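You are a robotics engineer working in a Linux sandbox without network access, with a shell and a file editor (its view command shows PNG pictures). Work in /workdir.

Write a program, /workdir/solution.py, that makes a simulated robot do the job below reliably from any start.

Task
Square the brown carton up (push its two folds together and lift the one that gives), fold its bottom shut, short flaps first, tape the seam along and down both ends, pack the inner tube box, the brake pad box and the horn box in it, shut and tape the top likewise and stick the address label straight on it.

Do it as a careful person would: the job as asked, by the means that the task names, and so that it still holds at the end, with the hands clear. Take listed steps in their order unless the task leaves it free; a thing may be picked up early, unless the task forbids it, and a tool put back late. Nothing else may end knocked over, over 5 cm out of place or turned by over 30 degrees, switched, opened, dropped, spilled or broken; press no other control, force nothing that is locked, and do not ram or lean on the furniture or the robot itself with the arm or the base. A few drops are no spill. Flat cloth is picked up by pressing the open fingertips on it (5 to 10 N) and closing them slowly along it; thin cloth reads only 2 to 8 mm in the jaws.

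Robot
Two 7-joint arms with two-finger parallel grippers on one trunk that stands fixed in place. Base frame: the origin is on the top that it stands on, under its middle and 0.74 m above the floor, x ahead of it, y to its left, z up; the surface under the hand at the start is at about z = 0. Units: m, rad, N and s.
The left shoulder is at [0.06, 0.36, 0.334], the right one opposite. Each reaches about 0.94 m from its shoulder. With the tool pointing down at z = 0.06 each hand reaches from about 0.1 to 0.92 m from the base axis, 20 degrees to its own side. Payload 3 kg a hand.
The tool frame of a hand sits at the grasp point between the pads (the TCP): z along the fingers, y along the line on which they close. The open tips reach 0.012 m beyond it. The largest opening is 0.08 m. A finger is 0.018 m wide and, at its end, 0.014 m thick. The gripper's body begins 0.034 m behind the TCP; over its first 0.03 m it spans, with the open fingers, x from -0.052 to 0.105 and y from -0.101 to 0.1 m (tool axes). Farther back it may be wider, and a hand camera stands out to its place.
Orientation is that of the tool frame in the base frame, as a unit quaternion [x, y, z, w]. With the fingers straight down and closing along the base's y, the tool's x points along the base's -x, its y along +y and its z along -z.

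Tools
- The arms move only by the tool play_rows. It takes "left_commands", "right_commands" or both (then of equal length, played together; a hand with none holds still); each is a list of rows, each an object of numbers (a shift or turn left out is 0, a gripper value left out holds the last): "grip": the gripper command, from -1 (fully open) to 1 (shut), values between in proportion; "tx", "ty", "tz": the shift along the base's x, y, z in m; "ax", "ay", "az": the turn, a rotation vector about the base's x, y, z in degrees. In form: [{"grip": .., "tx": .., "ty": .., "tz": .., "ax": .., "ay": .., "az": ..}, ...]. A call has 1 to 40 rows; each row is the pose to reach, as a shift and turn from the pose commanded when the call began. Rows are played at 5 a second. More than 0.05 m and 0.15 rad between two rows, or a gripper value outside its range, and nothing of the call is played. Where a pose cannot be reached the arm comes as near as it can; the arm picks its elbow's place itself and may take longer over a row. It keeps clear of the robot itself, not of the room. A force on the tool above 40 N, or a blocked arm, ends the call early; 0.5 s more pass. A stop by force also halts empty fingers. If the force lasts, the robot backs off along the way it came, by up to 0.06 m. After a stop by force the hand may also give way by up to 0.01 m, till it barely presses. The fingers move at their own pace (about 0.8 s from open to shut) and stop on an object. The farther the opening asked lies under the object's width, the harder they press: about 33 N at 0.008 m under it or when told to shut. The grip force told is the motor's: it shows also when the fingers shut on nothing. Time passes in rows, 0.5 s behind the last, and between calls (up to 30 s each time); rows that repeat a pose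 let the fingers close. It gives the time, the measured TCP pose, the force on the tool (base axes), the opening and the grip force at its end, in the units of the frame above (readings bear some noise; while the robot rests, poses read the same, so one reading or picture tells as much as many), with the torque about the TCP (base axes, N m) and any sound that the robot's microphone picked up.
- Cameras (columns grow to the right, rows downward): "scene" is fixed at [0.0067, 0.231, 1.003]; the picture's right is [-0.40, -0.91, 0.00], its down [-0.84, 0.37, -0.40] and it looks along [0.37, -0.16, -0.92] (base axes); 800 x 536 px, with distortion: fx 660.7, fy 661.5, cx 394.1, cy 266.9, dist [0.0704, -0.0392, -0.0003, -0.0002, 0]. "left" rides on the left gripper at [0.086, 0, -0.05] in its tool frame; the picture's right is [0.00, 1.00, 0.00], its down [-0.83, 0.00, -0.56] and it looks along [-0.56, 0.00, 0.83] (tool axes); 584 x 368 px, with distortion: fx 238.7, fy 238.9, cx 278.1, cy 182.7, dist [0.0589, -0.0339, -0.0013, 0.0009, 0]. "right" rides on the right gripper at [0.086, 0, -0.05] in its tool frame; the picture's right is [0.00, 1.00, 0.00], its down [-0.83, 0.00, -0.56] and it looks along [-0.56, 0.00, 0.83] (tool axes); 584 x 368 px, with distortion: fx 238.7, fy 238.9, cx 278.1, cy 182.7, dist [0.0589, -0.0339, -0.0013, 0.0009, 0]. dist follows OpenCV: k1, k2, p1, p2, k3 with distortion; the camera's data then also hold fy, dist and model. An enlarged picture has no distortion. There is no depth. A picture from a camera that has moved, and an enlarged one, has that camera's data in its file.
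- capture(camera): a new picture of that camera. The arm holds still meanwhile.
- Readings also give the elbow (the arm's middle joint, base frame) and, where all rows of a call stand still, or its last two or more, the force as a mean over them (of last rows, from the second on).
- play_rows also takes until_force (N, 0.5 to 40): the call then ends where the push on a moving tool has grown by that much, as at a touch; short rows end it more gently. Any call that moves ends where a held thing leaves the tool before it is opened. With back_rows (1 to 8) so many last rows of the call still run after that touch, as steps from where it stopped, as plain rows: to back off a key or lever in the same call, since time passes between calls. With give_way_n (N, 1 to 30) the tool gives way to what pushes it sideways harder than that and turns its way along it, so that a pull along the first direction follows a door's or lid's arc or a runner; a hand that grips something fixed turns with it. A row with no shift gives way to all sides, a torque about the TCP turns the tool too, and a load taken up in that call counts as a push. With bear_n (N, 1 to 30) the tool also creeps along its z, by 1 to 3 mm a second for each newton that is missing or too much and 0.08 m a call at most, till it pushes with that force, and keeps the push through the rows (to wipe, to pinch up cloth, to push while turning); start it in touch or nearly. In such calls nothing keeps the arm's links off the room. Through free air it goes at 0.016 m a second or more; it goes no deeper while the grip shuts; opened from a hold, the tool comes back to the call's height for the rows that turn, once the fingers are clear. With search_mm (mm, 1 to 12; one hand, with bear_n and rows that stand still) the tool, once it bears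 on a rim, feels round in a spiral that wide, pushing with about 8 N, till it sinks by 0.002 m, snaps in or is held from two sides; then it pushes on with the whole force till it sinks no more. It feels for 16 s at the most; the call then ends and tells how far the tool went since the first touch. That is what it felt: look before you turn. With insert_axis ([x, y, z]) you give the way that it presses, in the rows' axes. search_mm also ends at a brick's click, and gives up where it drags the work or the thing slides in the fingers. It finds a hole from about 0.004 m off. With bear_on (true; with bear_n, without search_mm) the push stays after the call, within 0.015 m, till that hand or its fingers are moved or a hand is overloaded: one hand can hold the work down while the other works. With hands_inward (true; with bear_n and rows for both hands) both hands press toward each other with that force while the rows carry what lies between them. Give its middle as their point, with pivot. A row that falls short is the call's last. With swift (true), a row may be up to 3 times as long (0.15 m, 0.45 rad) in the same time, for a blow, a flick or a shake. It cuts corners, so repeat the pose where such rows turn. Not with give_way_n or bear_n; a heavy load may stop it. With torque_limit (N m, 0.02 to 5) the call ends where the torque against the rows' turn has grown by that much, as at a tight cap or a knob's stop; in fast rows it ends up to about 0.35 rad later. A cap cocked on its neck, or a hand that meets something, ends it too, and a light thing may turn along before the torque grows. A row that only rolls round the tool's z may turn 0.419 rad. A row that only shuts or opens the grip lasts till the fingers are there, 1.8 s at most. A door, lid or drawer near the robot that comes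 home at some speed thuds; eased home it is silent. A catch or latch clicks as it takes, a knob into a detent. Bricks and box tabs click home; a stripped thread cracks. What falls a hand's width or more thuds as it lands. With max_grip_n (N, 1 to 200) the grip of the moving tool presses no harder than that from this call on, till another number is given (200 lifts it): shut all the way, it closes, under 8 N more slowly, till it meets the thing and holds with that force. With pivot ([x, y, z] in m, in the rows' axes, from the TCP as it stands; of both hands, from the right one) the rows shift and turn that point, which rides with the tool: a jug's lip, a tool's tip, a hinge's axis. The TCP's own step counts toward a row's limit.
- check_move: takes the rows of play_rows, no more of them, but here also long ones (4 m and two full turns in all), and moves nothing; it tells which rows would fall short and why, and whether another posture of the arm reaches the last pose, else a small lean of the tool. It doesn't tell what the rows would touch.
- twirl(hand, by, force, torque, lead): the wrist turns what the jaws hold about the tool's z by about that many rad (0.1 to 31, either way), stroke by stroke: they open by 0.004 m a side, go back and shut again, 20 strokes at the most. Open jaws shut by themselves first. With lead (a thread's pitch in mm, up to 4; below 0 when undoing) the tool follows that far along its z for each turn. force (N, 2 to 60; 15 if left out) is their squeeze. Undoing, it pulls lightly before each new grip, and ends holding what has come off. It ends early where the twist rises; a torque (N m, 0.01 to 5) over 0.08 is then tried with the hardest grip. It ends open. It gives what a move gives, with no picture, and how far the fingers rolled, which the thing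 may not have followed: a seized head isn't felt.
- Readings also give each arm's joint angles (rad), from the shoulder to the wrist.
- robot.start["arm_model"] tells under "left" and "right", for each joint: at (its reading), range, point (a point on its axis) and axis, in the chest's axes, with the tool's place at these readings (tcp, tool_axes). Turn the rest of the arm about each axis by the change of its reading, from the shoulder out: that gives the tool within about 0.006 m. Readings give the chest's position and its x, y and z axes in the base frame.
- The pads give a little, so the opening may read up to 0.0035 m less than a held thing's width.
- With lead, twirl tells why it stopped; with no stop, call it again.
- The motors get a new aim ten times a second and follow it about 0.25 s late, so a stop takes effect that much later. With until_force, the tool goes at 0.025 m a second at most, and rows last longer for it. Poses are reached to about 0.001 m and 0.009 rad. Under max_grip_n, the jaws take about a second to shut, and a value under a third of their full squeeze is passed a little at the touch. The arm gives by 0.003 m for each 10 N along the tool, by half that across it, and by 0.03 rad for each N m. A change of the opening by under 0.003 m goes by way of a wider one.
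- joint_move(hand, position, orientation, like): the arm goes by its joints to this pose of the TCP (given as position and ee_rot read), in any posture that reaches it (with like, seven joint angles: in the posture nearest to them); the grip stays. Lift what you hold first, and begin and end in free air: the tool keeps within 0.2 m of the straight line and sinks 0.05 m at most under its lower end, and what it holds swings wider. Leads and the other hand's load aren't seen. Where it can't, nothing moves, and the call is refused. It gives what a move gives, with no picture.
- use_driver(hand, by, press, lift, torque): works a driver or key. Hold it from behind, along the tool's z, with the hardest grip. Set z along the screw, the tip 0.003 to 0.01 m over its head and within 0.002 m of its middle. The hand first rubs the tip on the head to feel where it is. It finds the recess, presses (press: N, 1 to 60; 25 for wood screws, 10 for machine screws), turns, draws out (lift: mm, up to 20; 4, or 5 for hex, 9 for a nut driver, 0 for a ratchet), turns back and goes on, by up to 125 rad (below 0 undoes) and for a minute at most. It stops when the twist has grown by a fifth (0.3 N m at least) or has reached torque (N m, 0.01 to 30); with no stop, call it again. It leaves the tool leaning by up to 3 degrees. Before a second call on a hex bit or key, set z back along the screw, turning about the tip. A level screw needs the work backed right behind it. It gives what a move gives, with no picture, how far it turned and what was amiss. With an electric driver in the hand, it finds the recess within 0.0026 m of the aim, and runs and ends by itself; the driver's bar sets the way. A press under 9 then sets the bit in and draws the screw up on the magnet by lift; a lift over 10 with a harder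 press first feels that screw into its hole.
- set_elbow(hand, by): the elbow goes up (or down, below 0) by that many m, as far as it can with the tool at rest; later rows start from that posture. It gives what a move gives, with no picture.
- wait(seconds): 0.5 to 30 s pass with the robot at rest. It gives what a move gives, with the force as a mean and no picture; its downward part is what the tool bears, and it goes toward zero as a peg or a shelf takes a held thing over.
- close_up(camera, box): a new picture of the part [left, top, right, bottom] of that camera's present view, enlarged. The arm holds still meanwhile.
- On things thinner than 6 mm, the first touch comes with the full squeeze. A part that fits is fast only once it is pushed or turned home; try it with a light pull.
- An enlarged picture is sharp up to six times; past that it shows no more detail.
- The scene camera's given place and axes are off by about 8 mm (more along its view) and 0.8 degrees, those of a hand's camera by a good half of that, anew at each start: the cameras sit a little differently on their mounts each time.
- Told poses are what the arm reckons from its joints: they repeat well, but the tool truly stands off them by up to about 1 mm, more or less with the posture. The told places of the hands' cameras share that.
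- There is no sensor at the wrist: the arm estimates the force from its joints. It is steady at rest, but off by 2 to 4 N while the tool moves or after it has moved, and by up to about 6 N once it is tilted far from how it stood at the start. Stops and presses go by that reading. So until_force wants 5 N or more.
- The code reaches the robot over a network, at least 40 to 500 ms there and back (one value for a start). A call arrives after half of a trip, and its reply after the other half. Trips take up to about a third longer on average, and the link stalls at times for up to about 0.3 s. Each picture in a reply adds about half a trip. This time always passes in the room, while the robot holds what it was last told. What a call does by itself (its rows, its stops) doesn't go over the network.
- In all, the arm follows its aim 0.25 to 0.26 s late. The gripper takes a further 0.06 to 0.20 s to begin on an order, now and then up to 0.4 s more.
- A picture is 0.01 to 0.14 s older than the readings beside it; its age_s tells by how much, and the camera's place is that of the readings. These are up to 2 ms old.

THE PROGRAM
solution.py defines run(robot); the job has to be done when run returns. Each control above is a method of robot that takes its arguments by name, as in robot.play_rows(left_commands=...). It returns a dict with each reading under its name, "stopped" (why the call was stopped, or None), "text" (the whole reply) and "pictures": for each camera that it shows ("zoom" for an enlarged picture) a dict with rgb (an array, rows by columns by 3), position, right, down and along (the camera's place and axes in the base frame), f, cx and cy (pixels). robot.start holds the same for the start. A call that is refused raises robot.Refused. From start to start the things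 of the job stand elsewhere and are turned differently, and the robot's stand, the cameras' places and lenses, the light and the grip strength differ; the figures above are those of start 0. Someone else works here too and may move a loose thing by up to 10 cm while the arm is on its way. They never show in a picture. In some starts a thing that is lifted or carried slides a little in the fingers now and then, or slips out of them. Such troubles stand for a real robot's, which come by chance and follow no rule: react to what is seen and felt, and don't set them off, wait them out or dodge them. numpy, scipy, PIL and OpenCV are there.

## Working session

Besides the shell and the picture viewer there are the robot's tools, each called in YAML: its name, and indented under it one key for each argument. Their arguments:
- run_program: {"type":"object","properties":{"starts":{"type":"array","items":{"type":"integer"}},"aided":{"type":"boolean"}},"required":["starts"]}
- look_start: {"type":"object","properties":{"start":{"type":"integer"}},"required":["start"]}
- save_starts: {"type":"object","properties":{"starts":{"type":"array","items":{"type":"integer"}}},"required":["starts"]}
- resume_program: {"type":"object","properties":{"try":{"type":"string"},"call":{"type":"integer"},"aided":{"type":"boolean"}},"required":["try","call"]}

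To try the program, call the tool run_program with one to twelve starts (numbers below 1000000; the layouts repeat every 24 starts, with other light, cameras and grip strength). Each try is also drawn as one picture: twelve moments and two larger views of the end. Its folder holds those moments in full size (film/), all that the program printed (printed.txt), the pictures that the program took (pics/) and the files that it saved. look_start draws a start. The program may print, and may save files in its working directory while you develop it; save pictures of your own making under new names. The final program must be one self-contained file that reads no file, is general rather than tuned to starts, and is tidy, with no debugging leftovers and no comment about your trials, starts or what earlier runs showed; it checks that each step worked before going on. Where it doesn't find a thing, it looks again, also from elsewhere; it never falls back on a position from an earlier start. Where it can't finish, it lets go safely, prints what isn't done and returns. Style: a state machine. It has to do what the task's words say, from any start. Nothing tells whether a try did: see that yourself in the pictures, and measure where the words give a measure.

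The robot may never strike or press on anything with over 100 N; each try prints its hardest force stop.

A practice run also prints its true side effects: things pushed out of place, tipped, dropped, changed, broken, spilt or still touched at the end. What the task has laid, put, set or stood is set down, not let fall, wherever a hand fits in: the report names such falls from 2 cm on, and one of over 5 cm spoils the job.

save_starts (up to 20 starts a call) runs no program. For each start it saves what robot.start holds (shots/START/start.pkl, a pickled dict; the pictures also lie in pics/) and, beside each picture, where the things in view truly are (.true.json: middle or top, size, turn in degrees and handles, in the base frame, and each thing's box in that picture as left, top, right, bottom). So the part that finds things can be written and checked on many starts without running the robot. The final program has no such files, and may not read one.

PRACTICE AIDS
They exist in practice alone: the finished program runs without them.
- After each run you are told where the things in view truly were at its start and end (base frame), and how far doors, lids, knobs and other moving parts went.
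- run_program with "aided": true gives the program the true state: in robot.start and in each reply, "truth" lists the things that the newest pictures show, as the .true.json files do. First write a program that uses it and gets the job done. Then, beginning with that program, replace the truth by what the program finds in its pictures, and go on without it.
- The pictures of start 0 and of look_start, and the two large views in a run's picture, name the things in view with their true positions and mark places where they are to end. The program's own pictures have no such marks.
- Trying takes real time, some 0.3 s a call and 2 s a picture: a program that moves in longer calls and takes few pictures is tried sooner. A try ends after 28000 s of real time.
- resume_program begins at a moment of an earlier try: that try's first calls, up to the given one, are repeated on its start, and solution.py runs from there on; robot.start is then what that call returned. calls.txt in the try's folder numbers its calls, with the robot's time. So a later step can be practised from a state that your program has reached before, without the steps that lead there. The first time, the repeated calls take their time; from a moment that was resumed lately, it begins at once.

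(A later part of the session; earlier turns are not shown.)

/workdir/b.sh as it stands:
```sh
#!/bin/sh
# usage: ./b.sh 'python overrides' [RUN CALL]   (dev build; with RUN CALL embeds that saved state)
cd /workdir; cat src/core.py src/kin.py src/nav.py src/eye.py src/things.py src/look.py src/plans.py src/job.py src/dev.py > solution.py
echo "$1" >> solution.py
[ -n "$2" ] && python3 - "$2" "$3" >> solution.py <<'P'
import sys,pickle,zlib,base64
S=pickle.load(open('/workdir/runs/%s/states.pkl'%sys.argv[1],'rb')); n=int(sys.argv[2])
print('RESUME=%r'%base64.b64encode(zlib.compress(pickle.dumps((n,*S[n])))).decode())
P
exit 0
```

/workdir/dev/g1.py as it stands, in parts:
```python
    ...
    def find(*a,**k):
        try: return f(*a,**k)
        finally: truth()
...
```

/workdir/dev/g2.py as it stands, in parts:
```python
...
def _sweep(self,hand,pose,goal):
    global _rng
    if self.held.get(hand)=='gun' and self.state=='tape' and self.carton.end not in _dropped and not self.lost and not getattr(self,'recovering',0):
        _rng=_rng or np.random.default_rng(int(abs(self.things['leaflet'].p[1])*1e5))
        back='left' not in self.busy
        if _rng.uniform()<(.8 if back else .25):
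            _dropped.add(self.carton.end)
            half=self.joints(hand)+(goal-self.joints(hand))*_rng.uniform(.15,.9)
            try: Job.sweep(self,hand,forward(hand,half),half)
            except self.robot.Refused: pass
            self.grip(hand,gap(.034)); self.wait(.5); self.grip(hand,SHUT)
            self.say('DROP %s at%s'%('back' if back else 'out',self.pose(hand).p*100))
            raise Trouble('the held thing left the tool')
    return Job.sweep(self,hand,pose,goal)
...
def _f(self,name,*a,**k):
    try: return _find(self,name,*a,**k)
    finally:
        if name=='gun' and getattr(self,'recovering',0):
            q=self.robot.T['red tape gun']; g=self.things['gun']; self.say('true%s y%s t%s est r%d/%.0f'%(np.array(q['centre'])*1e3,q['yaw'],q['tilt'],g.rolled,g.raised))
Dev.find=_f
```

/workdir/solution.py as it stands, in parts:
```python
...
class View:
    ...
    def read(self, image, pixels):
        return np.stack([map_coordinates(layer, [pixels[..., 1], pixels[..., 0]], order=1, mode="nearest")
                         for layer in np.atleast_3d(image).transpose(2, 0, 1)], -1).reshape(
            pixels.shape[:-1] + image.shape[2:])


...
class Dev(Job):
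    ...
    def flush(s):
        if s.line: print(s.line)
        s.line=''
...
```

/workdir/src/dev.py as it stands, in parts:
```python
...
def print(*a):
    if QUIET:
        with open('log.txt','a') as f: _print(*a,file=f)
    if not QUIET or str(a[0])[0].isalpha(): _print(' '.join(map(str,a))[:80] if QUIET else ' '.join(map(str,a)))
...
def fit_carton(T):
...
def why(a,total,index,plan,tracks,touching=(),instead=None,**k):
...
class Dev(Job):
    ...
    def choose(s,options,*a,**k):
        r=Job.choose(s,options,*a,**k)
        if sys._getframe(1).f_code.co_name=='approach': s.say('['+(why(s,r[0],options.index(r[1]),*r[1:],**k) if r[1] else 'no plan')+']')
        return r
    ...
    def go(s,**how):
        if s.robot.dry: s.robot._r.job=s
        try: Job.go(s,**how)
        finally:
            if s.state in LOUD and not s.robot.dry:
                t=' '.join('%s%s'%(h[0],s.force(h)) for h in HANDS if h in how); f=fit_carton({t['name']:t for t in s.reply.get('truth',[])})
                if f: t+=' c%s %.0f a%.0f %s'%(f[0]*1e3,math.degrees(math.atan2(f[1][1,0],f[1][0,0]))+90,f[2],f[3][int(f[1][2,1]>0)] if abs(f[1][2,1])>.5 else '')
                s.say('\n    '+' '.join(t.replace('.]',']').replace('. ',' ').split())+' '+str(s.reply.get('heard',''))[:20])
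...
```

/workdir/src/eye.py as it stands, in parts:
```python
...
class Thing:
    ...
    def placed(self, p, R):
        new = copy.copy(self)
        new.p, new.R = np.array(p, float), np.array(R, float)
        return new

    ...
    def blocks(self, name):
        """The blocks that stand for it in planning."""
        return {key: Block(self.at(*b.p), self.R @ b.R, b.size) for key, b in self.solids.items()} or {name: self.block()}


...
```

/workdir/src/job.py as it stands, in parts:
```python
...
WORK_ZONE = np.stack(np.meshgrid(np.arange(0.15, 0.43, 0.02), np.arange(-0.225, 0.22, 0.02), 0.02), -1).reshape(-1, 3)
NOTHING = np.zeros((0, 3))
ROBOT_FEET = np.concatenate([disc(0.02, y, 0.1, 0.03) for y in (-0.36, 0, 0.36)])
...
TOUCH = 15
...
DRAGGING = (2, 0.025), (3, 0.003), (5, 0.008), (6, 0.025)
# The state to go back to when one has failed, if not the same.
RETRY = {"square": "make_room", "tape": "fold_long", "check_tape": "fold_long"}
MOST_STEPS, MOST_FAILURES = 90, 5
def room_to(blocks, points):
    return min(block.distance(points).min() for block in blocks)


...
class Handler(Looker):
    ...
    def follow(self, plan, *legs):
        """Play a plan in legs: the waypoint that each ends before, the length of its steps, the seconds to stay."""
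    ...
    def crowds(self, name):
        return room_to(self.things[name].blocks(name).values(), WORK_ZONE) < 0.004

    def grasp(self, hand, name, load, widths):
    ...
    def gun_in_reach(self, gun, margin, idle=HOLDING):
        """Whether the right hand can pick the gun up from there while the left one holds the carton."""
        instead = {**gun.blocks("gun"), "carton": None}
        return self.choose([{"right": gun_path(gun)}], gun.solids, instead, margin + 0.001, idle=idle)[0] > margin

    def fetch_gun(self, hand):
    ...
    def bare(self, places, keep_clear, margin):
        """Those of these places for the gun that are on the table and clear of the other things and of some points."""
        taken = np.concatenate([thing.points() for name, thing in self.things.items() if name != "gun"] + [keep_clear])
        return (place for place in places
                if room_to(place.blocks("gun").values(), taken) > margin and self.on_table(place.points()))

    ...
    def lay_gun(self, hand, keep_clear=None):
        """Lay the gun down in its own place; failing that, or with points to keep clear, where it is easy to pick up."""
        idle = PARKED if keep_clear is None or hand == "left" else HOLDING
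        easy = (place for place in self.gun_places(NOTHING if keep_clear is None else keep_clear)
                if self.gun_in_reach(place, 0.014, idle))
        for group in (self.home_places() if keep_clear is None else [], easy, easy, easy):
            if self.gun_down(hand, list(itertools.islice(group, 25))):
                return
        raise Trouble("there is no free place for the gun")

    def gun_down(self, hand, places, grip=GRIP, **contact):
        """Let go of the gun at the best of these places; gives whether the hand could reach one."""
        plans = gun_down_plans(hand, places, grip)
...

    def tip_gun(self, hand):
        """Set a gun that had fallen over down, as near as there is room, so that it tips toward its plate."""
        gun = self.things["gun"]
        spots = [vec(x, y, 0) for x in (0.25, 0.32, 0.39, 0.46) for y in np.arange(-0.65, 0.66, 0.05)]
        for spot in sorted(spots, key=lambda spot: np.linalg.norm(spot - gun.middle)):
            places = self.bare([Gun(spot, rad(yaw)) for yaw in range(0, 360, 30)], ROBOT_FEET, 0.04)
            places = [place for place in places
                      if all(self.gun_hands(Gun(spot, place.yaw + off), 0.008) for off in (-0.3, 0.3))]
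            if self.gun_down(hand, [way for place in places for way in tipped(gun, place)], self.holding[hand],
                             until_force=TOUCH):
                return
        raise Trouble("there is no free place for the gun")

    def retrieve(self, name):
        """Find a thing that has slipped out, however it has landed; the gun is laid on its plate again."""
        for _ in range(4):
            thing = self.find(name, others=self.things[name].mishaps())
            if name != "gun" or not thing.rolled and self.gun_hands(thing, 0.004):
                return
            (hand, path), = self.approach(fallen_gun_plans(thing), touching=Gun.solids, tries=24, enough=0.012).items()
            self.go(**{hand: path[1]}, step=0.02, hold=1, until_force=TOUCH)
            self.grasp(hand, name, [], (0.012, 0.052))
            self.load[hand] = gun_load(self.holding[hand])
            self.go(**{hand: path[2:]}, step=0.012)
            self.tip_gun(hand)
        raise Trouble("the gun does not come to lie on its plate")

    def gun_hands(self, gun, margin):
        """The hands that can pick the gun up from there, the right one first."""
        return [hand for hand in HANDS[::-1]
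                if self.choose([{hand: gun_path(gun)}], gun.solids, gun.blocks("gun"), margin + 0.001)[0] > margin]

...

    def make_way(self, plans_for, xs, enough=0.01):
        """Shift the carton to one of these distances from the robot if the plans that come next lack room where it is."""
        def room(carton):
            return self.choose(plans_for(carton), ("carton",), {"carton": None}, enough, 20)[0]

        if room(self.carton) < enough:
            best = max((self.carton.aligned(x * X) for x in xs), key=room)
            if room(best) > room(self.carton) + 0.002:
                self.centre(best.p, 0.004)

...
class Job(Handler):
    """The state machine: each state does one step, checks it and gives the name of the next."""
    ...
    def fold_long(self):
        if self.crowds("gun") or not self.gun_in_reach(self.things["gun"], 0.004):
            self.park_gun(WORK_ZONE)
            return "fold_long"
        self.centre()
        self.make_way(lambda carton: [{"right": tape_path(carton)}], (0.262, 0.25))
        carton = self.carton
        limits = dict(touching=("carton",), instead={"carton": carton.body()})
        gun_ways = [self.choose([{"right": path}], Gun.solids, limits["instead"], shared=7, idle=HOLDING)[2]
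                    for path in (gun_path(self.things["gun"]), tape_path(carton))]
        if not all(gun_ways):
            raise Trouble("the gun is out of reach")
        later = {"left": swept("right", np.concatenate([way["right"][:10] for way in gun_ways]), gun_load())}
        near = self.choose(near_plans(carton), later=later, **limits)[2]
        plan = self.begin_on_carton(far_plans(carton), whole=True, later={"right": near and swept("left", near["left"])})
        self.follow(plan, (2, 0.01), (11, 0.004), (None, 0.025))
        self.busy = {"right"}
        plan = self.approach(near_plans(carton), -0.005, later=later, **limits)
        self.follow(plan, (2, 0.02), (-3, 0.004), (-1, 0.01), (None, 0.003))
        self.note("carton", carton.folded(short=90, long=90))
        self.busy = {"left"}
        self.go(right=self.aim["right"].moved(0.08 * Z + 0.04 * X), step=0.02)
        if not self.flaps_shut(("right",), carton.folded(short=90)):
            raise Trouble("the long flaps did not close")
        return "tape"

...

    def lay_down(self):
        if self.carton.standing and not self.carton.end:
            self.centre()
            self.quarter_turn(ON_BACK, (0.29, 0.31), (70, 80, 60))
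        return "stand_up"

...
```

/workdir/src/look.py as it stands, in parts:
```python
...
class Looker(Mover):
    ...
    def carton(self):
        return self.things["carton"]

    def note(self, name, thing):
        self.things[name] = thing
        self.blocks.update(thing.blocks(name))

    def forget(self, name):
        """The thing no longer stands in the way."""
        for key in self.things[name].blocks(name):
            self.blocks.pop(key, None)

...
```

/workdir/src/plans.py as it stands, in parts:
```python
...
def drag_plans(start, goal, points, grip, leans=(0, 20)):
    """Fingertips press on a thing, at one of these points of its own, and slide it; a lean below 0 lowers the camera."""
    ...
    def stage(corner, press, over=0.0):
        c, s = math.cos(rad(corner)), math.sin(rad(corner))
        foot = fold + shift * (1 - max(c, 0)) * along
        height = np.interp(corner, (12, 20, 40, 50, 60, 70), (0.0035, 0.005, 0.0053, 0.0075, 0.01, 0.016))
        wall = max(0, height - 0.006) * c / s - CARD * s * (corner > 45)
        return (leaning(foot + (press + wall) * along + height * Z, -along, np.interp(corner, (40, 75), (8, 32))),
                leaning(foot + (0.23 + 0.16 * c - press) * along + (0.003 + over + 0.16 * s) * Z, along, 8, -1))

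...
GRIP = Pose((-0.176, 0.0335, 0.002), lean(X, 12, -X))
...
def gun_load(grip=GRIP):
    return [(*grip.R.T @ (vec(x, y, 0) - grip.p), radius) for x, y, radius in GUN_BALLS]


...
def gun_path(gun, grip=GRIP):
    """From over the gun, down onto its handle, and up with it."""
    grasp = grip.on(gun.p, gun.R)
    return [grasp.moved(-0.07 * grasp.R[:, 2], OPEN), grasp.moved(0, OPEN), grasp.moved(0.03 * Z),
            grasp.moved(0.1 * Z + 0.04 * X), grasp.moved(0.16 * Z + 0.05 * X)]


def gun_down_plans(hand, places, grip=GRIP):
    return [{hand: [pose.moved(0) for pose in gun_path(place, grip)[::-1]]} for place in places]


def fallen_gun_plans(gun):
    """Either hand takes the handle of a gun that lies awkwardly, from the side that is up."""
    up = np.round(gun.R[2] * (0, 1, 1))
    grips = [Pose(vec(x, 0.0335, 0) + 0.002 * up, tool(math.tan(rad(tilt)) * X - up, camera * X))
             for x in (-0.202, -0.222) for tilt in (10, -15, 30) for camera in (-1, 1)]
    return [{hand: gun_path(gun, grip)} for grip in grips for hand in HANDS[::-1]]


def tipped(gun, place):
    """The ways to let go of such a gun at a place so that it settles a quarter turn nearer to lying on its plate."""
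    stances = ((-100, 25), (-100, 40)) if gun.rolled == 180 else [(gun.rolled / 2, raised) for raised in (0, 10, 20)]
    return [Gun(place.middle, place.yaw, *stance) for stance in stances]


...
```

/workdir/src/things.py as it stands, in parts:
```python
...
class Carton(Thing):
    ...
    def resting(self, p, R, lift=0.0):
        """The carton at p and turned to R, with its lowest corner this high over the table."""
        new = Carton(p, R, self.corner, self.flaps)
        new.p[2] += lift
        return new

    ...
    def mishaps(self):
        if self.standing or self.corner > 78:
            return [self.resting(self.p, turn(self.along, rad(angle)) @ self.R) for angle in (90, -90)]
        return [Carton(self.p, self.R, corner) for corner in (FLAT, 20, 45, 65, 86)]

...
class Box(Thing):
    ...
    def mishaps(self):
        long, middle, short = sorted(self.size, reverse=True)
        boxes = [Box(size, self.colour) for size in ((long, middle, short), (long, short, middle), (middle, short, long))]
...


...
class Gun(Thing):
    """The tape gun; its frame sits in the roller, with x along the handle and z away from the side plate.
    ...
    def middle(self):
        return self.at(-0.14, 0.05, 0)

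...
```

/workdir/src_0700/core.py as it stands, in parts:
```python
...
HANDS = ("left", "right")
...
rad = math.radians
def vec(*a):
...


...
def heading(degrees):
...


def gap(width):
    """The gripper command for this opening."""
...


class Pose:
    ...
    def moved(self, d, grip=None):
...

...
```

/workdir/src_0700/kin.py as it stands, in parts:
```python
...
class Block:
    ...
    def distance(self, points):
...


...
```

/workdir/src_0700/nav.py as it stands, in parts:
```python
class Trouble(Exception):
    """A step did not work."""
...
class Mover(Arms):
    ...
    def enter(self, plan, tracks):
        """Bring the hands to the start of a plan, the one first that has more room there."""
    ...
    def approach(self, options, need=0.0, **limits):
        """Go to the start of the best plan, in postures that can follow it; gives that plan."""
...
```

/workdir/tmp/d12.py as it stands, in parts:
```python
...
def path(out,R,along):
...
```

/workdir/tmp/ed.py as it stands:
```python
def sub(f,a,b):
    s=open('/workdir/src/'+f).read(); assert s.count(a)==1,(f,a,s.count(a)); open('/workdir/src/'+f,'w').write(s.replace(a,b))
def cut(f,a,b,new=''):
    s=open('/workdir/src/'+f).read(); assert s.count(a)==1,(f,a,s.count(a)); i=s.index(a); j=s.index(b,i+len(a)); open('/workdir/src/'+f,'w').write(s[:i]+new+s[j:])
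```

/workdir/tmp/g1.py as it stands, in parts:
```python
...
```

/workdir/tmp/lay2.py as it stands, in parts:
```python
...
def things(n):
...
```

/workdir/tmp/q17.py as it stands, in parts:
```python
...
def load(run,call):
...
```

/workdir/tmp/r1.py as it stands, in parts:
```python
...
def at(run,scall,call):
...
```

View /workdir/tmp/m.png

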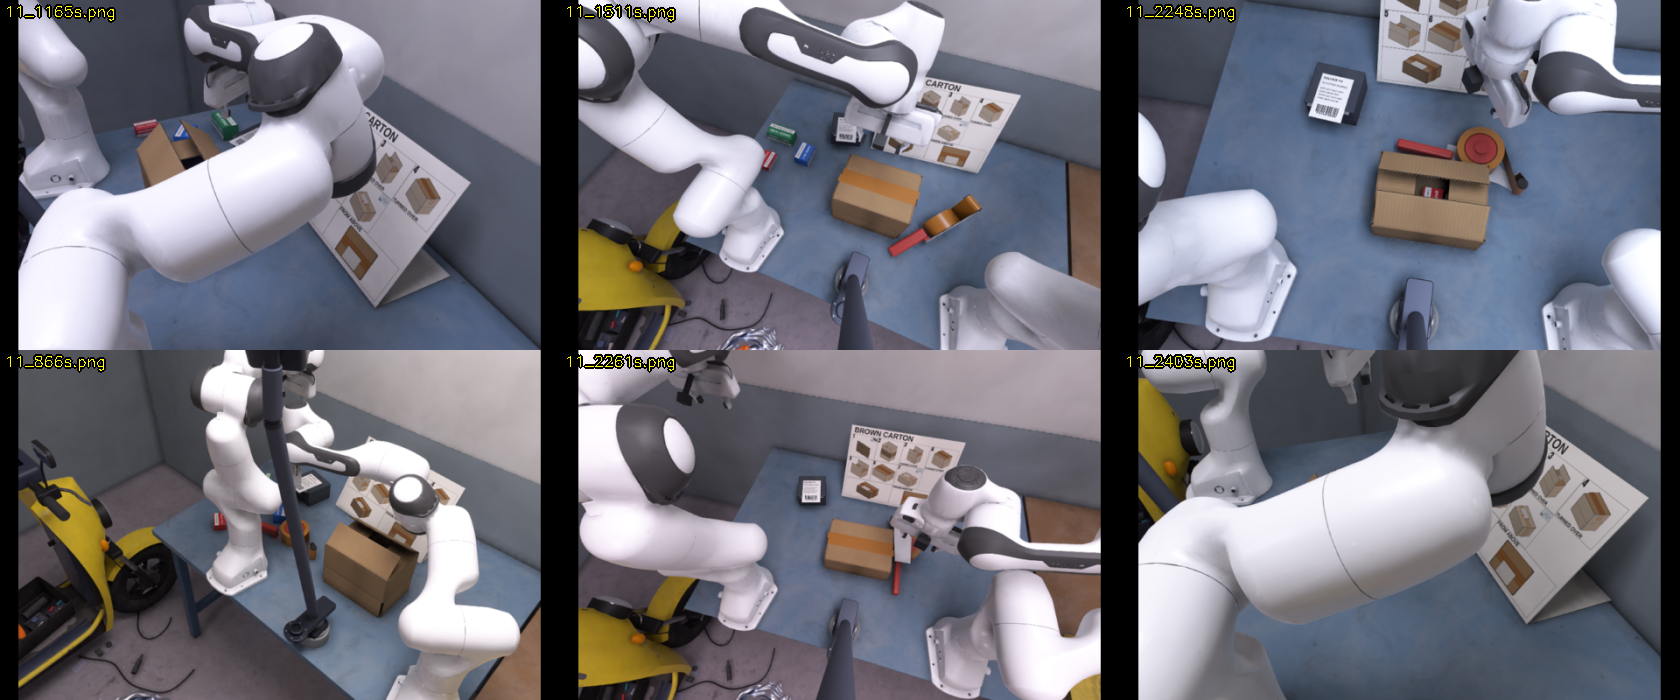

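```bash
cd /workdir; cat tmp/g6.py; cat tmp/r1.py; cat tmp/q17.py; grep -n "class Thing" -A62 src/eye.py; cat tmp/all.sh; ls tmp/*dry* dev
```

```text
from r1 import *
ST=((180,0),(90,-4),(-90,-21),(-90,44))
for run,sc in (('065_start15',506),('061_start17',None)):
    S_=pickle.load(open('/workdir/runs/%s/states.pkl'%run,'rb')); sc=sc or max(S_); a=load(run,sc); a.busy=set(); a.load={h:[] for h in HANDS}
    print(run,a.carton.p*1e3,a.gun_home.middle*1e3,a.things['leaflet'].p*1e3)
    for xy,yaw in (((.267,-.209),-82),((.226,.403),-89),((.27,.3),90),((.3,-.3),60)):
      for st in ST:
        gun=Gun(vec(*xy,0),rad(yaw),*st); a.note('gun',gun); t=time.time(); a.load={h:[] for h in HANDS}
        ops=fallen_gun_plans(gun); r=Job.choose(a,ops,touching=Gun.solids,tries=24,enough=.012); s='%s %d %s pick %.0f'%(xy,yaw,st,1e3*r[0])
        if r[1]:
            (hand,path),=r[1].items(); s+=' '+hand[0]+'#%d %.1fs'%(ops.index(r[1]),time.time()-t); t=time.time()
            a.holding[hand]=grip=Pose((path[1].p-gun.p)@gun.R,gun.R.T@path[1].R); a.load[hand]=gun_load(grip); a.forget('gun'); res=[]
            def down(hand,places,grip,**k):
                plans=gun_down_plans(hand,places,grip); room,plan,tr=Job.choose(a,plans,enough=.012,tries=25)
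                if room>.004: res.append((room,places[plans.index(plan)]))
                return room>.004
            a.gun_down=down
            try: a.tip_gun(hand); q=res[0][1]; s+=' put %.0f %s y%.0f r%d %.1fs'%(1e3*res[0][0],q.middle[:2]*1e3,math.degrees(q.yaw),q.raised,time.time()-t)
            except Trouble as e: s+=' NO PLACE %.1fs'%(time.time()-t)
        print(s)
from q17 import *
import time
def at(run,scall,call):
    a=load(run,scall)
    L=[e for e in pickle.load(open('/workdir/runs/%s/log.pkl'%run,'rb')) if e[0]!='refused']
    a.reply=L[call][2]; a.sync(); return a
if __name__=='__main__':
  a=at('065_start5',655,688); a.forget('gun'); a.load['right']=gun_load(); a.busy={'right'}
  q=a.joints('left')
  names=list(clearances('left',q,a.blocks,a.others('left'),FINGER_BALLS,free=True))+['low','above']
  print(dict(zip(names,np.round(1e3*a.free_room('left',q)))))
  for wish in (.028,.02,.015,.01):
    for k in range(3):
        t=time.time(); c=a.route('left',PARKED,wish); print(wish,c and [tuple(np.round(forward('left',x).p*100)) for x in c],round(time.time()-t,1))
from vf import *
def load(run,call):
    S_=pickle.load(open('/workdir/runs/%s/states.pkl'%run,'rb'))
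    L=[e for e in pickle.load(open('/workdir/runs/%s/log.pkl'%run,'rb')) if e[0]!='refused']
    i=call
    while 'left_position' not in L[i][2]: i-=1
    class R_: start=L[i][2]
    a=Dev.__new__(Dev); Job.__init__(a,R_); a.__dict__.update(thaw(S_[call][1])); return a
if __name__=='__main__':
  T0=copy.deepcopy(TAPING)
  for run,call in (('061_start6',253),('061_start11',259),('061_start15',215)):
    a=load(run,call); a.forget('gun'); print(run,a.carton.p*1e3,a.things['leaflet'].p*1e3)
    for gx,a0,a1 in ((-.187,95,28),(-.175,95,28),(-.175,78,28),(-.175,78,18),(-.175,78,10),(-.175,72,4)):
        GRIP.p[0]=gx
        for k in T0: TAPING[k]=[tuple(s[:2])+({95:a0,28:a1,30:a1+3,34:(34+a1)/2+3}.get(s[2],s[2]),)+tuple(s[3:]) for s in T0[k]]
        out=[]
        for sunk in (0,.55):
            c=a.carton; g=Pose(GRIP.p,turn(Y,-sunk)@GRIP.R); a.load['right']=gun_load(g); ops=[{'right':tape_path(c,g)}]; k=dict(shared=10,instead={'carton':c.body()})
            r=Job.choose(a,ops,enough=.04,**k); out.append('%.0f '%(1e3*r[0])+(why(a,0,0,*r[1:],**k)[4:] if r[1] else ''))
        print(gx,a0,a1,out)
108:class Thing:
109-    """A thing on the table, as convex parts in its own axes; colour tells it from others, edge from what is behind it."""
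110-
111-    slack = vec(0.05, 0.05, 0.5)
112-    beside = ()
113-    solids = {}
114-    match = 0.0
115-
116-    def __init__(self, parts, colour, edge=None, p=(0, 0, 0), R=np.eye(3)):
117-        self.parts, self.colour, self.edge = parts, colour, edge or colour
118-        self.p, self.R = np.array(p, float), np.array(R, float)
119-
120-    @property
121-    def yaw(self):
122-        return math.atan2(self.R[1, 0], self.R[0, 0])
123-
124-    def at(self, *local):
125-        return self.p + self.R @ vec(*local)
126-
127-    def placed(self, p, R):
128-        new = copy.copy(self)
129-        new.p, new.R = np.array(p, float), np.array(R, float)
130-        return new
131-
132-    def varied(self, change):
133-        return self.placed(self.p + vec(*change[:2], 0), turn(Z, change[2]) @ self.R)
134-
135-    def borne_out(self, views):
136-        """How far the views bear the thing out in what its outline does not tell."""
137-        return 1.0
138-
139-    def mishaps(self):
140-        """What else the thing may be like after a step that went wrong."""
141-        return []
142-
143-    def corners(self):
144-        return self.p + np.concatenate(self.parts) @ self.R.T
145-
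146-    def points(self):
147-        """Points along the edges and diagonals of its parts."""
148-        a, b = np.array([pair for part in self.parts for pair in itertools.combinations(part, 2)]).swapaxes(0, 1)
149-        return self.p + np.concatenate([a + t * (b - a) for t in np.linspace(0, 1, 6)]) @ self.R.T
150-
151-    def block(self):
152-        local = np.concatenate(self.parts)
153-        return Block(self.at(*(local.min(0) + local.max(0)) / 2), self.R, np.ptp(local, axis=0))
154-
155-    def blocks(self, name):
156-        """The blocks that stand for it in planning."""
157-        return {key: Block(self.at(*b.p), self.R @ b.R, b.size) for key, b in self.solids.items()} or {name: self.block()}
158-
159-
160-def search(views, thing, reach, turns, avoid=(), cell=0.006):
161-    """The thing, shifted by up to reach (x, y) and turned by one of turns to where its colour fills it best."""
162-    inner = np.array([0.45 * (a + b) + 0.1 * part.mean(0) for part in thing.parts
163-                      for a, b in itertools.combinations_with_replacement(part, 2)])
164-    inner = np.unique(np.round(inner / 0.008), axis=0) * 0.008
165-    signs = [1] * len(inner) + [-1] * len(thing.beside)
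166-    inner = np.array([*inner, *thing.beside]) @ thing.R.T
167-    steps = np.round(np.array(reach) / cell).astype(int)
168-    rim = int(np.linalg.norm(inner[:, :2], axis=1).max() / cell) + 2
169-    xs, ys = (thing.p[k] + cell * np.arange(-steps[k] - rim, steps[k] + rim + 1) for k in (0, 1))
170-    heights, level = np.unique(np.round((thing.p[2] + inner[:, 2]) / 0.015) * 0.015, return_inverse=True)
#!/bin/sh
# dry-run the given starts, two at a time
cd /workdir; for n in "$@"; do echo $n; done | OMP_NUM_THREADS=1 OPENBLAS_NUM_THREADS=1 xargs -P2 -I{} sh -c 'python3 tmp/dry.py {} > tmp/o{}.txt 2>&1'
tmp/dry.py
tmp/sol_dry.py
tmp/sol_dry2.py

dev:
core.py
dbg.py
e1.py
e2.py
e3.py
e4.py
e5.py
e6.py
e7.py
e8.py
e9.py
flaps.py
g1.py
g2.py
kin.py
m1.py
mech.py
nav.py
pack.py
plan.py
t1.py
t2.py
x1.py
x10.py
x2.py
x3.py
x4.py
x5.py
x6.py
x7.py
x8.py
x9.py
y1.py
```

```bash
cd /workdir/tmp; cat > p3.py <<'P'
from ed import *
sub('things.py','''    def varied(self, change):
        gun = super().varied(change)''','''    @property
    def crown(self):
        """The top of its roll."""
        return self.at(-0.103, 0.06, 0) + (0.053 if self.rolled % 180 else 0.026) * Z

    def points(self):
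        return np.concatenate([super().points(), self.p + self.body @ self.R.T])

    def varied(self, change):
        gun = super().varied(change)''')
cut('job.py','    def tip_gun(self, hand):','    def gun_hands(self','''    def shed_gun(self, hand, takers=HANDS):
        """Set the gun down, as near as there is room, so that it settles toward its plate where a taker can get at it."""
        gun = self.things["gun"]
        spots = [vec(x, y, 0) for x in (0.25, 0.32, 0.39, 0.46) for y in np.arange(-0.65, 0.66, 0.05)]
        for spot in sorted(spots, key=lambda spot: np.linalg.norm(spot - gun.middle)):
            places = self.bare([Gun(spot, rad(yaw)) for yaw in range(0, 360, 30)], ROBOT_FEET, 0.04)
            places = [place for place in places
                      if all(self.gun_taker(Gun(spot, place.yaw + off), 0.008, takers) for off in (-0.3, 0.3))]
            if self.gun_down(hand, [way for place in places for way in tipped(gun, place)], self.holding[hand],
                             until_force=TOUCH):
                return
        raise Trouble("there is no free place for the gun")

    def handle_room(self, gun):
        return self.choose(fallen_gun_plans(gun), Gun.solids, gun.blocks("gun"), 0.012, 24)[0]

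    def slide_gun(self):
        """Slide the gun by the top of its roll to the nearest place where a hand has room at its handle."""
        gun = self.things["gun"]
        others = [block for key, block in self.blocks.items() if key not in Gun.solids]
        need = min(room_to(others, gun.points()) - 0.004, 0.01)
        press = Pose(gun.crown - 0.003 * Z, np.eye(3))
        for far, way in itertools.product((0.06, 0.12, 0.18, 0.25, 0.32), range(0, 360, 15)):
            shift = far * heading(way)
            goal = gun.placed(gun.p + shift, gun.R)
            if room_to(others, np.linspace(gun.points(), goal.points(), 9)) > need and goal.points()[:, 0].min() > 0.1 \\
                    and any(self.bare([goal], ROBOT_FEET, 0.005)) and self.handle_room(goal) > 0.011:
                plans = drag_plans(press, press.moved(shift), [0 * Z], gap(0.016), (0, 20, -20, 40))
                room, plan, tracks = self.choose(plans, Gun.solids, enough=0.012, tries=len(plans))
                if room > 0.004:
                    self.enter(plan, tracks)
                    self.follow(plan, *DRAGGING)
                    return self.note("gun", goal)
        raise Trouble("no hand gets at the gun")

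    def retrieve(self, name):
        """Find a thing that has slipped out, however it has landed; the gun is made ready to be picked up as ever."""
        for _ in range(6):
            thing = self.find(name, others=self.things[name].mishaps())
            if name != "gun" or not thing.rolled and self.gun_taker(thing, 0.004):
                return
            if self.handle_room(thing) < 0.002:
                self.slide_gun()
                continue
            (hand, path), = self.approach(fallen_gun_plans(thing), touching=Gun.solids, tries=24, enough=0.012).items()
            self.go(**{hand: path[1]}, step=0.02, hold=1, until_force=TOUCH)
            self.grasp(hand, name, [], (0.012, 0.052))
            self.load[hand] = gun_load(self.holding[hand])
            self.go(**{hand: path[2:]}, step=0.012)
            self.shed_gun(hand)
        raise Trouble("the gun does not come to lie on its plate")

''')
cut('job.py','    def gun_hands(self','    def make_way(','''    def gun_taker(self, gun, margin, hands=HANDS):
        """One of these hands that can pick the gun up from there, rather the right one, or None."""
        return next((hand for hand in hands[::-1]
                     if self.choose([{hand: gun_path(gun)}], gun.solids, gun.blocks("gun"), margin + 0.001)[0] > margin), None)

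    def park_gun(self, keep_clear):
        """Where the right hand cannot get at the gun, the left one first brings it within reach."""
        if not self.gun_taker(self.find("gun", ("right",)), -0.004):
            self.retrieve("gun")
        hand = self.gun_taker(self.things["gun"], 0.004) or self.gun_taker(self.things["gun"], -0.004)
        self.fetch_gun(hand)
        self.lay_gun(hand, keep_clear if hand == "right" else NOTHING)

''')
sub('job.py','''                return
        raise Trouble("there is no free place for the gun")

    def gun_down(''','''                return
        self.shed_gun(hand, ("right",))
        if hand == "right":
            raise Trouble("there is no good place for the gun")

    def gun_down(''')
sub('job.py','''                    self.tip_gun(hand)
''','''                    self.shed_gun(hand)
''')
P
python3 p3.py; cd ..; grep -n "gun_hands\|tip_gun" src/*.py; ./b.sh ''; cat > tmp/g7.py <<'P'
from r1 import *
import sys
CASES={'1':((415,80),-80,180,0),'7':((246,-190),-41,-90,-22),'8':((382,-63),-96,0,0),'9':((402,-129),-98,180,0),'10':((254,361),-75,0,0),'13':((304,-157),4,180,0),'12':((269,-232),144,0,0)}
for s in sys.argv[1:] or CASES:
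    run='067_start'+s; S_=pickle.load(open('/workdir/runs/%s/states.pkl'%run,'rb')); sc=max(S_)
    L=[e for e in pickle.load(open('/workdir/runs/%s/log.pkl'%run,'rb')) if e[0]!='refused']
    a=load(run,sc); a.busy=set(); a.load={h:[] for h in HANDS}; a.held={}
    if s in '7 13'.split():
        T={}
        for e in L:
            for t in e[2].get('truth',[]): T[t['name']]=t
        f=fit_carton(T); a.note('carton',a.carton.resting(f[0],f[1]))
    xy,yaw,r,ra=CASES[s]; gun=Gun(vec(*xy,0)/1e3,rad(yaw),r,ra); a.note('gun',gun); t=time.time()
    out='%s taker %s room %.0f'%(s,a.gun_taker(gun,.004),1e3*a.handle_room(gun))
    a.enter=lambda *k:None
    def fol(plan,*k):
        global out
        (h,p),=plan.items(); out+=' drag %s %s->%s tilt %.0f'%(h,p[2].p*1e3,p[4].p*1e3,math.degrees(math.acos(-p[2].R[2,2])))
    a.follow=fol
    if s!='12':
        try: a.slide_gun()
        except Trouble as e: out+=' '+str(e)
    gun=a.things['gun']; out+=' %.0fs taker %s'%(time.time()-t,a.gun_taker(gun,.004)); t=time.time(); res=[]
    def down(hand,places,grip=GRIP,**k):
        plans=gun_down_plans(hand,places,grip); room,plan,tr=Job.choose(a,plans,enough=.012,tries=25)
        if room>.004: res.append((room,places[plans.index(plan)]))
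        return room>.004
    a.gun_down=down
    try:
      if gun.rolled or not a.gun_taker(gun,.004):
        r=Job.choose(a,fallen_gun_plans(gun),touching=Gun.solids,tries=24,enough=.012)
        (hand,path),=r[1].items(); a.holding[hand]=grip=Pose((path[1].p-gun.p)@gun.R,gun.R.T@path[1].R); a.load[hand]=gun_load(grip); a.forget('gun'); a.shed_gun(hand)
      else:
        hand=a.gun_taker(gun,.004); a.holding[hand]=GRIP; a.load[hand]=gun_load(); a.forget('gun'); a.lay_gun(hand,WORK_ZONE if hand=='right' else NOTHING)
      q=res[0][1]; out+=' | %s put %.0f %s y%.0f r%d %.0fs'%(hand,1e3*res[0][0],q.middle[:2]*1e3,math.degrees(q.yaw),q.rolled,time.time()-t)
    except Exception as e: out+=' FAIL %r'%e
    print(out)
P
cd tmp; export OMP_NUM_THREADS=1; (timeout 500 python3 g7.py 1 7 8 12 > o1.txt 2>&1 &  timeout 500 python3 g7.py 9 10 13 > o2.txt 2>&1; wait); cat o1.txt o2.txt
```

```text
1 taker None room -55 no hand gets at the gun 1s taker None | right put 12 [ 320. -300.] y0 r-100 3s
7 taker None room -160 no hand gets at the gun 10s taker None | left put 12 [ 250. -300.] y90 r-45 1s
8 taker None room -135 drag left [ 388. -101.   64.]->[ 473. -186.   64.] tilt 0 2s taker right | right put 12 [ 348. -379.] y-21 r0 2s
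12 taker left room 12 0s taker left | left put 12 [ 320. -250.] y30 r0 4s
9 taker None room -96 no hand gets at the gun 4s taker None | right put 12 [ 390. -300.] y90 r-100 1s
10 taker None room -1000 no hand gets at the gun 2s taker None FAIL AttributeError("'NoneType' object has no attribute 'items'")
13 taker None room -71 no hand gets at the gun 3s taker None | right put 12 [ 320. -250.] y180 r-100 1s
```

```bash
cd /workdir/tmp; grep -n "class Block" -A22 ../src/kin.py; cat > g8.py <<'P'
from r1 import *
import sys
CASES={'1':((415,80),-80,180,0),'7':((246,-190),-41,-90,-22),'8':((382,-63),-96,0,0),'9':((402,-129),-98,180,0),'10':((254,361),-75,0,0),'13':((304,-157),4,180,0),'12':((269,-232),144,0,0)}
def case(s):
    run='067_start'+s; S_=pickle.load(open('/workdir/runs/%s/states.pkl'%run,'rb')); sc=max(S_)
    L=[e for e in pickle.load(open('/workdir/runs/%s/log.pkl'%run,'rb')) if e[0]!='refused']
    a=load(run,sc); a.busy=set(); a.load={h:[] for h in HANDS}; a.held={}
    T={}
    for e in L:
        for t in e[2].get('truth',[]): T[t['name']]=t
    if s in '7 13'.split():
        f=fit_carton({k:t for k,t in T.items()}); a.note('carton',a.carton.resting({'7':(.262,.019,0),'13':(.273,.01,0)}[s],a.carton.R))
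    xy,yaw,r,ra=CASES[s]; gun=Gun(vec(*xy,0)/1e3,rad(yaw),r,ra); a.note('gun',gun); return a,gun
if __name__=='__main__':
  for s in sys.argv[1:]:
    a,gun=case(s)
    others={k:b for k,b in a.blocks.items() if k not in Gun.solids}
    print(s,a.carton.p*1e3,{k:round(1e3*b.distance(gun.points()).min()) for k,b in others.items()})
    need=min(room_to(others.values(),gun.points())-.004,.01); press=Pose(gun.crown-.003*Z,np.eye(3)); n=0
    for far,way in itertools.product((.06,.12,.18,.25,.32),range(0,360,15)):
        shift=far*heading(way); goal=gun.placed(gun.p+shift,gun.R)
        if room_to(others.values(),np.linspace(gun.points(),goal.points(),9))>need and goal.points()[:,0].min()>.1 and any(a.bare([goal],ROBOT_FEET,.005)):
            hr=a.handle_room(goal); o='  %.2f %d hr %.0f'%(far,way,1e3*hr)
            if hr>.011:
                plans=drag_plans(press,press.moved(shift),[0*Z],gap(.016),(0,20,-20,40)); r=Job.choose(a,plans,Gun.solids,enough=.012,tries=64)
                o+=' '+why(a,r[0],0,*r[1:],touching=Gun.solids) if r[1] else ' none'; n+=1
            if hr>-.01: print(o)
            if n>2: break
P
(timeout 500 python3 g8.py 1 7 13 > o1.txt 2>&1 &  timeout 500 python3 g8.py 9 10 > o2.txt 2>&1; wait); cat o1.txt o2.txt
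```

```text
140:class Block:
141-    """A box in the room: its middle, its axes and its size."""
142-
143-    def __init__(self, p, R, size):
144-        self.p, self.R, self.size = np.array(p, float), np.array(R, float), np.array(size, float)
145-
146-    def at(self, *local):
147-        return self.p + self.R @ vec(*local)
148-
149-    def distance(self, points):
150-        d = np.abs((points - self.p) @ self.R) - self.size / 2
151-        return np.linalg.norm(np.maximum(d, 0), axis=-1) + np.minimum(d.max(-1), 0)
152-
153-
154-def _skin(lo, hi, spacing=0.02):
155-    grid = np.stack(np.meshgrid(*[np.linspace(a, b, 2 + int((b - a) / spacing)) for a, b in zip(lo, hi)]), -1)
156-    grid = grid.reshape(-1, 3)
157-    return grid[((grid == lo) | (grid == hi)).any(1)]
158-
159-
160-HAND_PARTS = np.array([((-0.02, -0.103, -0.112), (0.02, 0.103, -0.034)),
161-                       ((-0.052, -0.018, -0.083), (-0.02, 0.018, -0.045)),
162-                       ((0.075, -0.018, -0.085), (0.11, 0.018, -0.05))])
1 [272.   5. 132.] {'carton': 4, 'leaflet': 4, 'feeder': 48, 'label': 43, 'horn box': 115, 'brake pad box': 261, 'inner tube box': 124}
  0.32 270 hr 9
7 [262.  19. 133.] {'carton': 7, 'leaflet': 216, 'feeder': 379, 'label': 374, 'brake pad box': 520, 'horn box': 422, 'inner tube box': 539}
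  0.06 255 hr -7
  0.06 270 hr 3
  0.06 285 hr 2
  0.12 285 hr -6
  0.12 300 hr 12 #0 -20 |l other arm -7@6/10 at gun head -7
  0.12 315 hr 12 #0 -26 |l other arm -2@0/10 at gun head -9
  0.18 285 hr 1
  0.18 300 hr 12 #0 -26 |l other arm 31@0/12 at gun head -9
13 [273.  10.  53.] {'carton': -2, 'leaflet': 86, 'feeder': 279, 'label': 293}
  0.12 255 hr 2
  0.12 270 hr 2
  0.12 285 hr 7
  0.12 300 hr 9
  0.18 270 hr -7
  0.18 285 hr 9
  0.25 270 hr -4
  0.25 285 hr 2
  0.32 270 hr 2
  0.32 285 hr 2
9 [273.   4. 132.] {'carton': 4, 'leaflet': 52, 'feeder': 196, 'label': 245, 'horn box': 378, 'brake pad box': 396, 'inner tube box': 178}
  0.12 255 hr 9
  0.12 270 hr 9
  0.18 255 hr 9
  0.18 270 hr 9
  0.25 255 hr 9
  0.25 270 hr 9
  0.32 240 hr 9
  0.32 255 hr 9
10 [271.   2. 132.] {'carton': 78, 'leaflet': 202, 'feeder': 129, 'label': 128, 'inner tube box': 167, 'brake pad box': 82, 'horn box': 14}
  0.06 285 hr -9
  0.06 300 hr 2
```

```bash
cd /workdir/tmp; cat > p4.py <<'P'
from ed import *
cut('job.py','    def slide_gun(self):','    def retrieve(','''    def slide_gun(self):
        """Slide the gun by the top of its roll to the nearest place where a hand has room at its handle."""
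        gun = self.things["gun"]
        others = [block for key, block in self.blocks.items() if key not in Gun.solids]
        need = min(room_to(others, gun.points()) - 0.004, 0.01)
        goals = [gun.placed(gun.p + far * heading(way), gun.R)
                 for far in (0.06, 0.12, 0.18, 0.25, 0.32) for way in range(0, 360, 15)]
        goals = [goal for goal in self.bare(goals, ROBOT_FEET, 0.005) if goal.points()[:, 0].min() > 0.1
                 and room_to(others, np.linspace(gun.points(), goal.points(), 9)) > need]
        for goal in sorted(goals, key=lambda goal: -min(self.handle_room(goal), 0.008))[:6]:
            plans = drag_plans(*(Pose(stage.crown, np.eye(3)) for stage in (gun, goal)), [-0.003 * Z], gap(0.016),
                               (0, 20, -20, 40))
            room, plan, tracks = self.choose(plans, Gun.solids, {"gun head": None}, 0.012, len(plans))
            if room > 0.004:
                self.enter(plan, tracks)
                self.follow(plan, *DRAGGING)
                return self.note("gun", goal)
        raise Trouble("no hand gets at the gun")

''')
sub('job.py','RETRY = {"square": "make_room", "tape": "fold_long", "check_tape": "fold_long"}','RETRY = {"square": "make_room", "tape": "check_tape", "check_tape": "fold_long"}')
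sub('job.py','''        if self.crowds("gun") or not self.gun_in_reach(self.things["gun"], 0.004):
            self.park_gun(WORK_ZONE)
            return "fold_long"
''','''        if self.tidy_gun():
            return "fold_long"
''')
sub('job.py','''    def lay_down(self):
''','''    def lay_down(self):
        if self.tidy_gun():
            return "lay_down"
''')
sub('job.py','''    def make_way(self''','''    def tidy_gun(self):
        """Park the gun if it is in the way or not at hand; gives whether it was."""
        misplaced = self.crowds("gun") or not self.gun_in_reach(self.things["gun"], 0.004)
        if misplaced:
            self.park_gun(WORK_ZONE)
        return misplaced

    def make_way(self''')
P
python3 p4.py; cd ..; ./b.sh ''; cd tmp;  export OMP_NUM_THREADS=1; (timeout 500 python3 g7.py 1 7 8 12 > o1.txt 2>&1 &  timeout 500 python3 g7.py 9 10 13 > o2.txt 2>&1; wait); cat o1.txt o2.txt
```

```text
1 taker None room -55 drag left [416.  42.  62.]->[ 416. -278.   62.] tilt 20 1s taker None | right put 12 [ 320. -300.] y0 r-100 2s
7 taker None room -160 drag left [ 275. -215.  118.]->[ 335. -319.  118.] tilt 0 4s taker None | left put 12 [ 320. -300.] y150 r-45 1s
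8 taker None room -135 drag left [ 388. -101.   64.]->[ 473. -186.   64.] tilt 0 5s taker right | right put 12 [ 348. -379.] y-21 r0 2s
12 taker left room 12 0s taker left | left put 12 [ 320. -250.] y30 r0 5s
9 taker None room -96 drag left [ 391. -164.   62.]->[ 360. -280.   62.] tilt 20 5s taker None | right put 12 [ 320. -300.] y0 r-100 3s
10 taker None room -1000 drag right [273. 328.  64.]->[303. 276.  64.] tilt 0 3s taker right | right put 12 [ 467. -233.] y1 r0 3s
13 taker None room -71 drag left [ 342. -164.   60.]->[ 402. -268.   60.] tilt 0 6s taker None | left put 12 [ 390. -300.] y150 r-100 1s
```

```bash
cd /workdir; python3 - <<'P'
s=open('dev/g2.py').read()
s=s.replace("self.carton.end not in _dropped and","('left' not in self.busy) not in _dropped and").replace("_dropped.add(self.carton.end)","_dropped.add(back)").replace("*1e5))","*1e5)+7)").replace("else .25","else .2")
s=s.replace("        if name=='gun' and getattr(self,'recovering',0):","        if name=='gun' and getattr(self,'recovering',0):\n            self.flush()")
open('dev/g2.py','w').write(s)
P
./b.sh 'QUIET=True;STOP="stand_up"'; cat dev/g2.py >> solution.py; python3 -c "import solution"
```

```text
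(no output)
```

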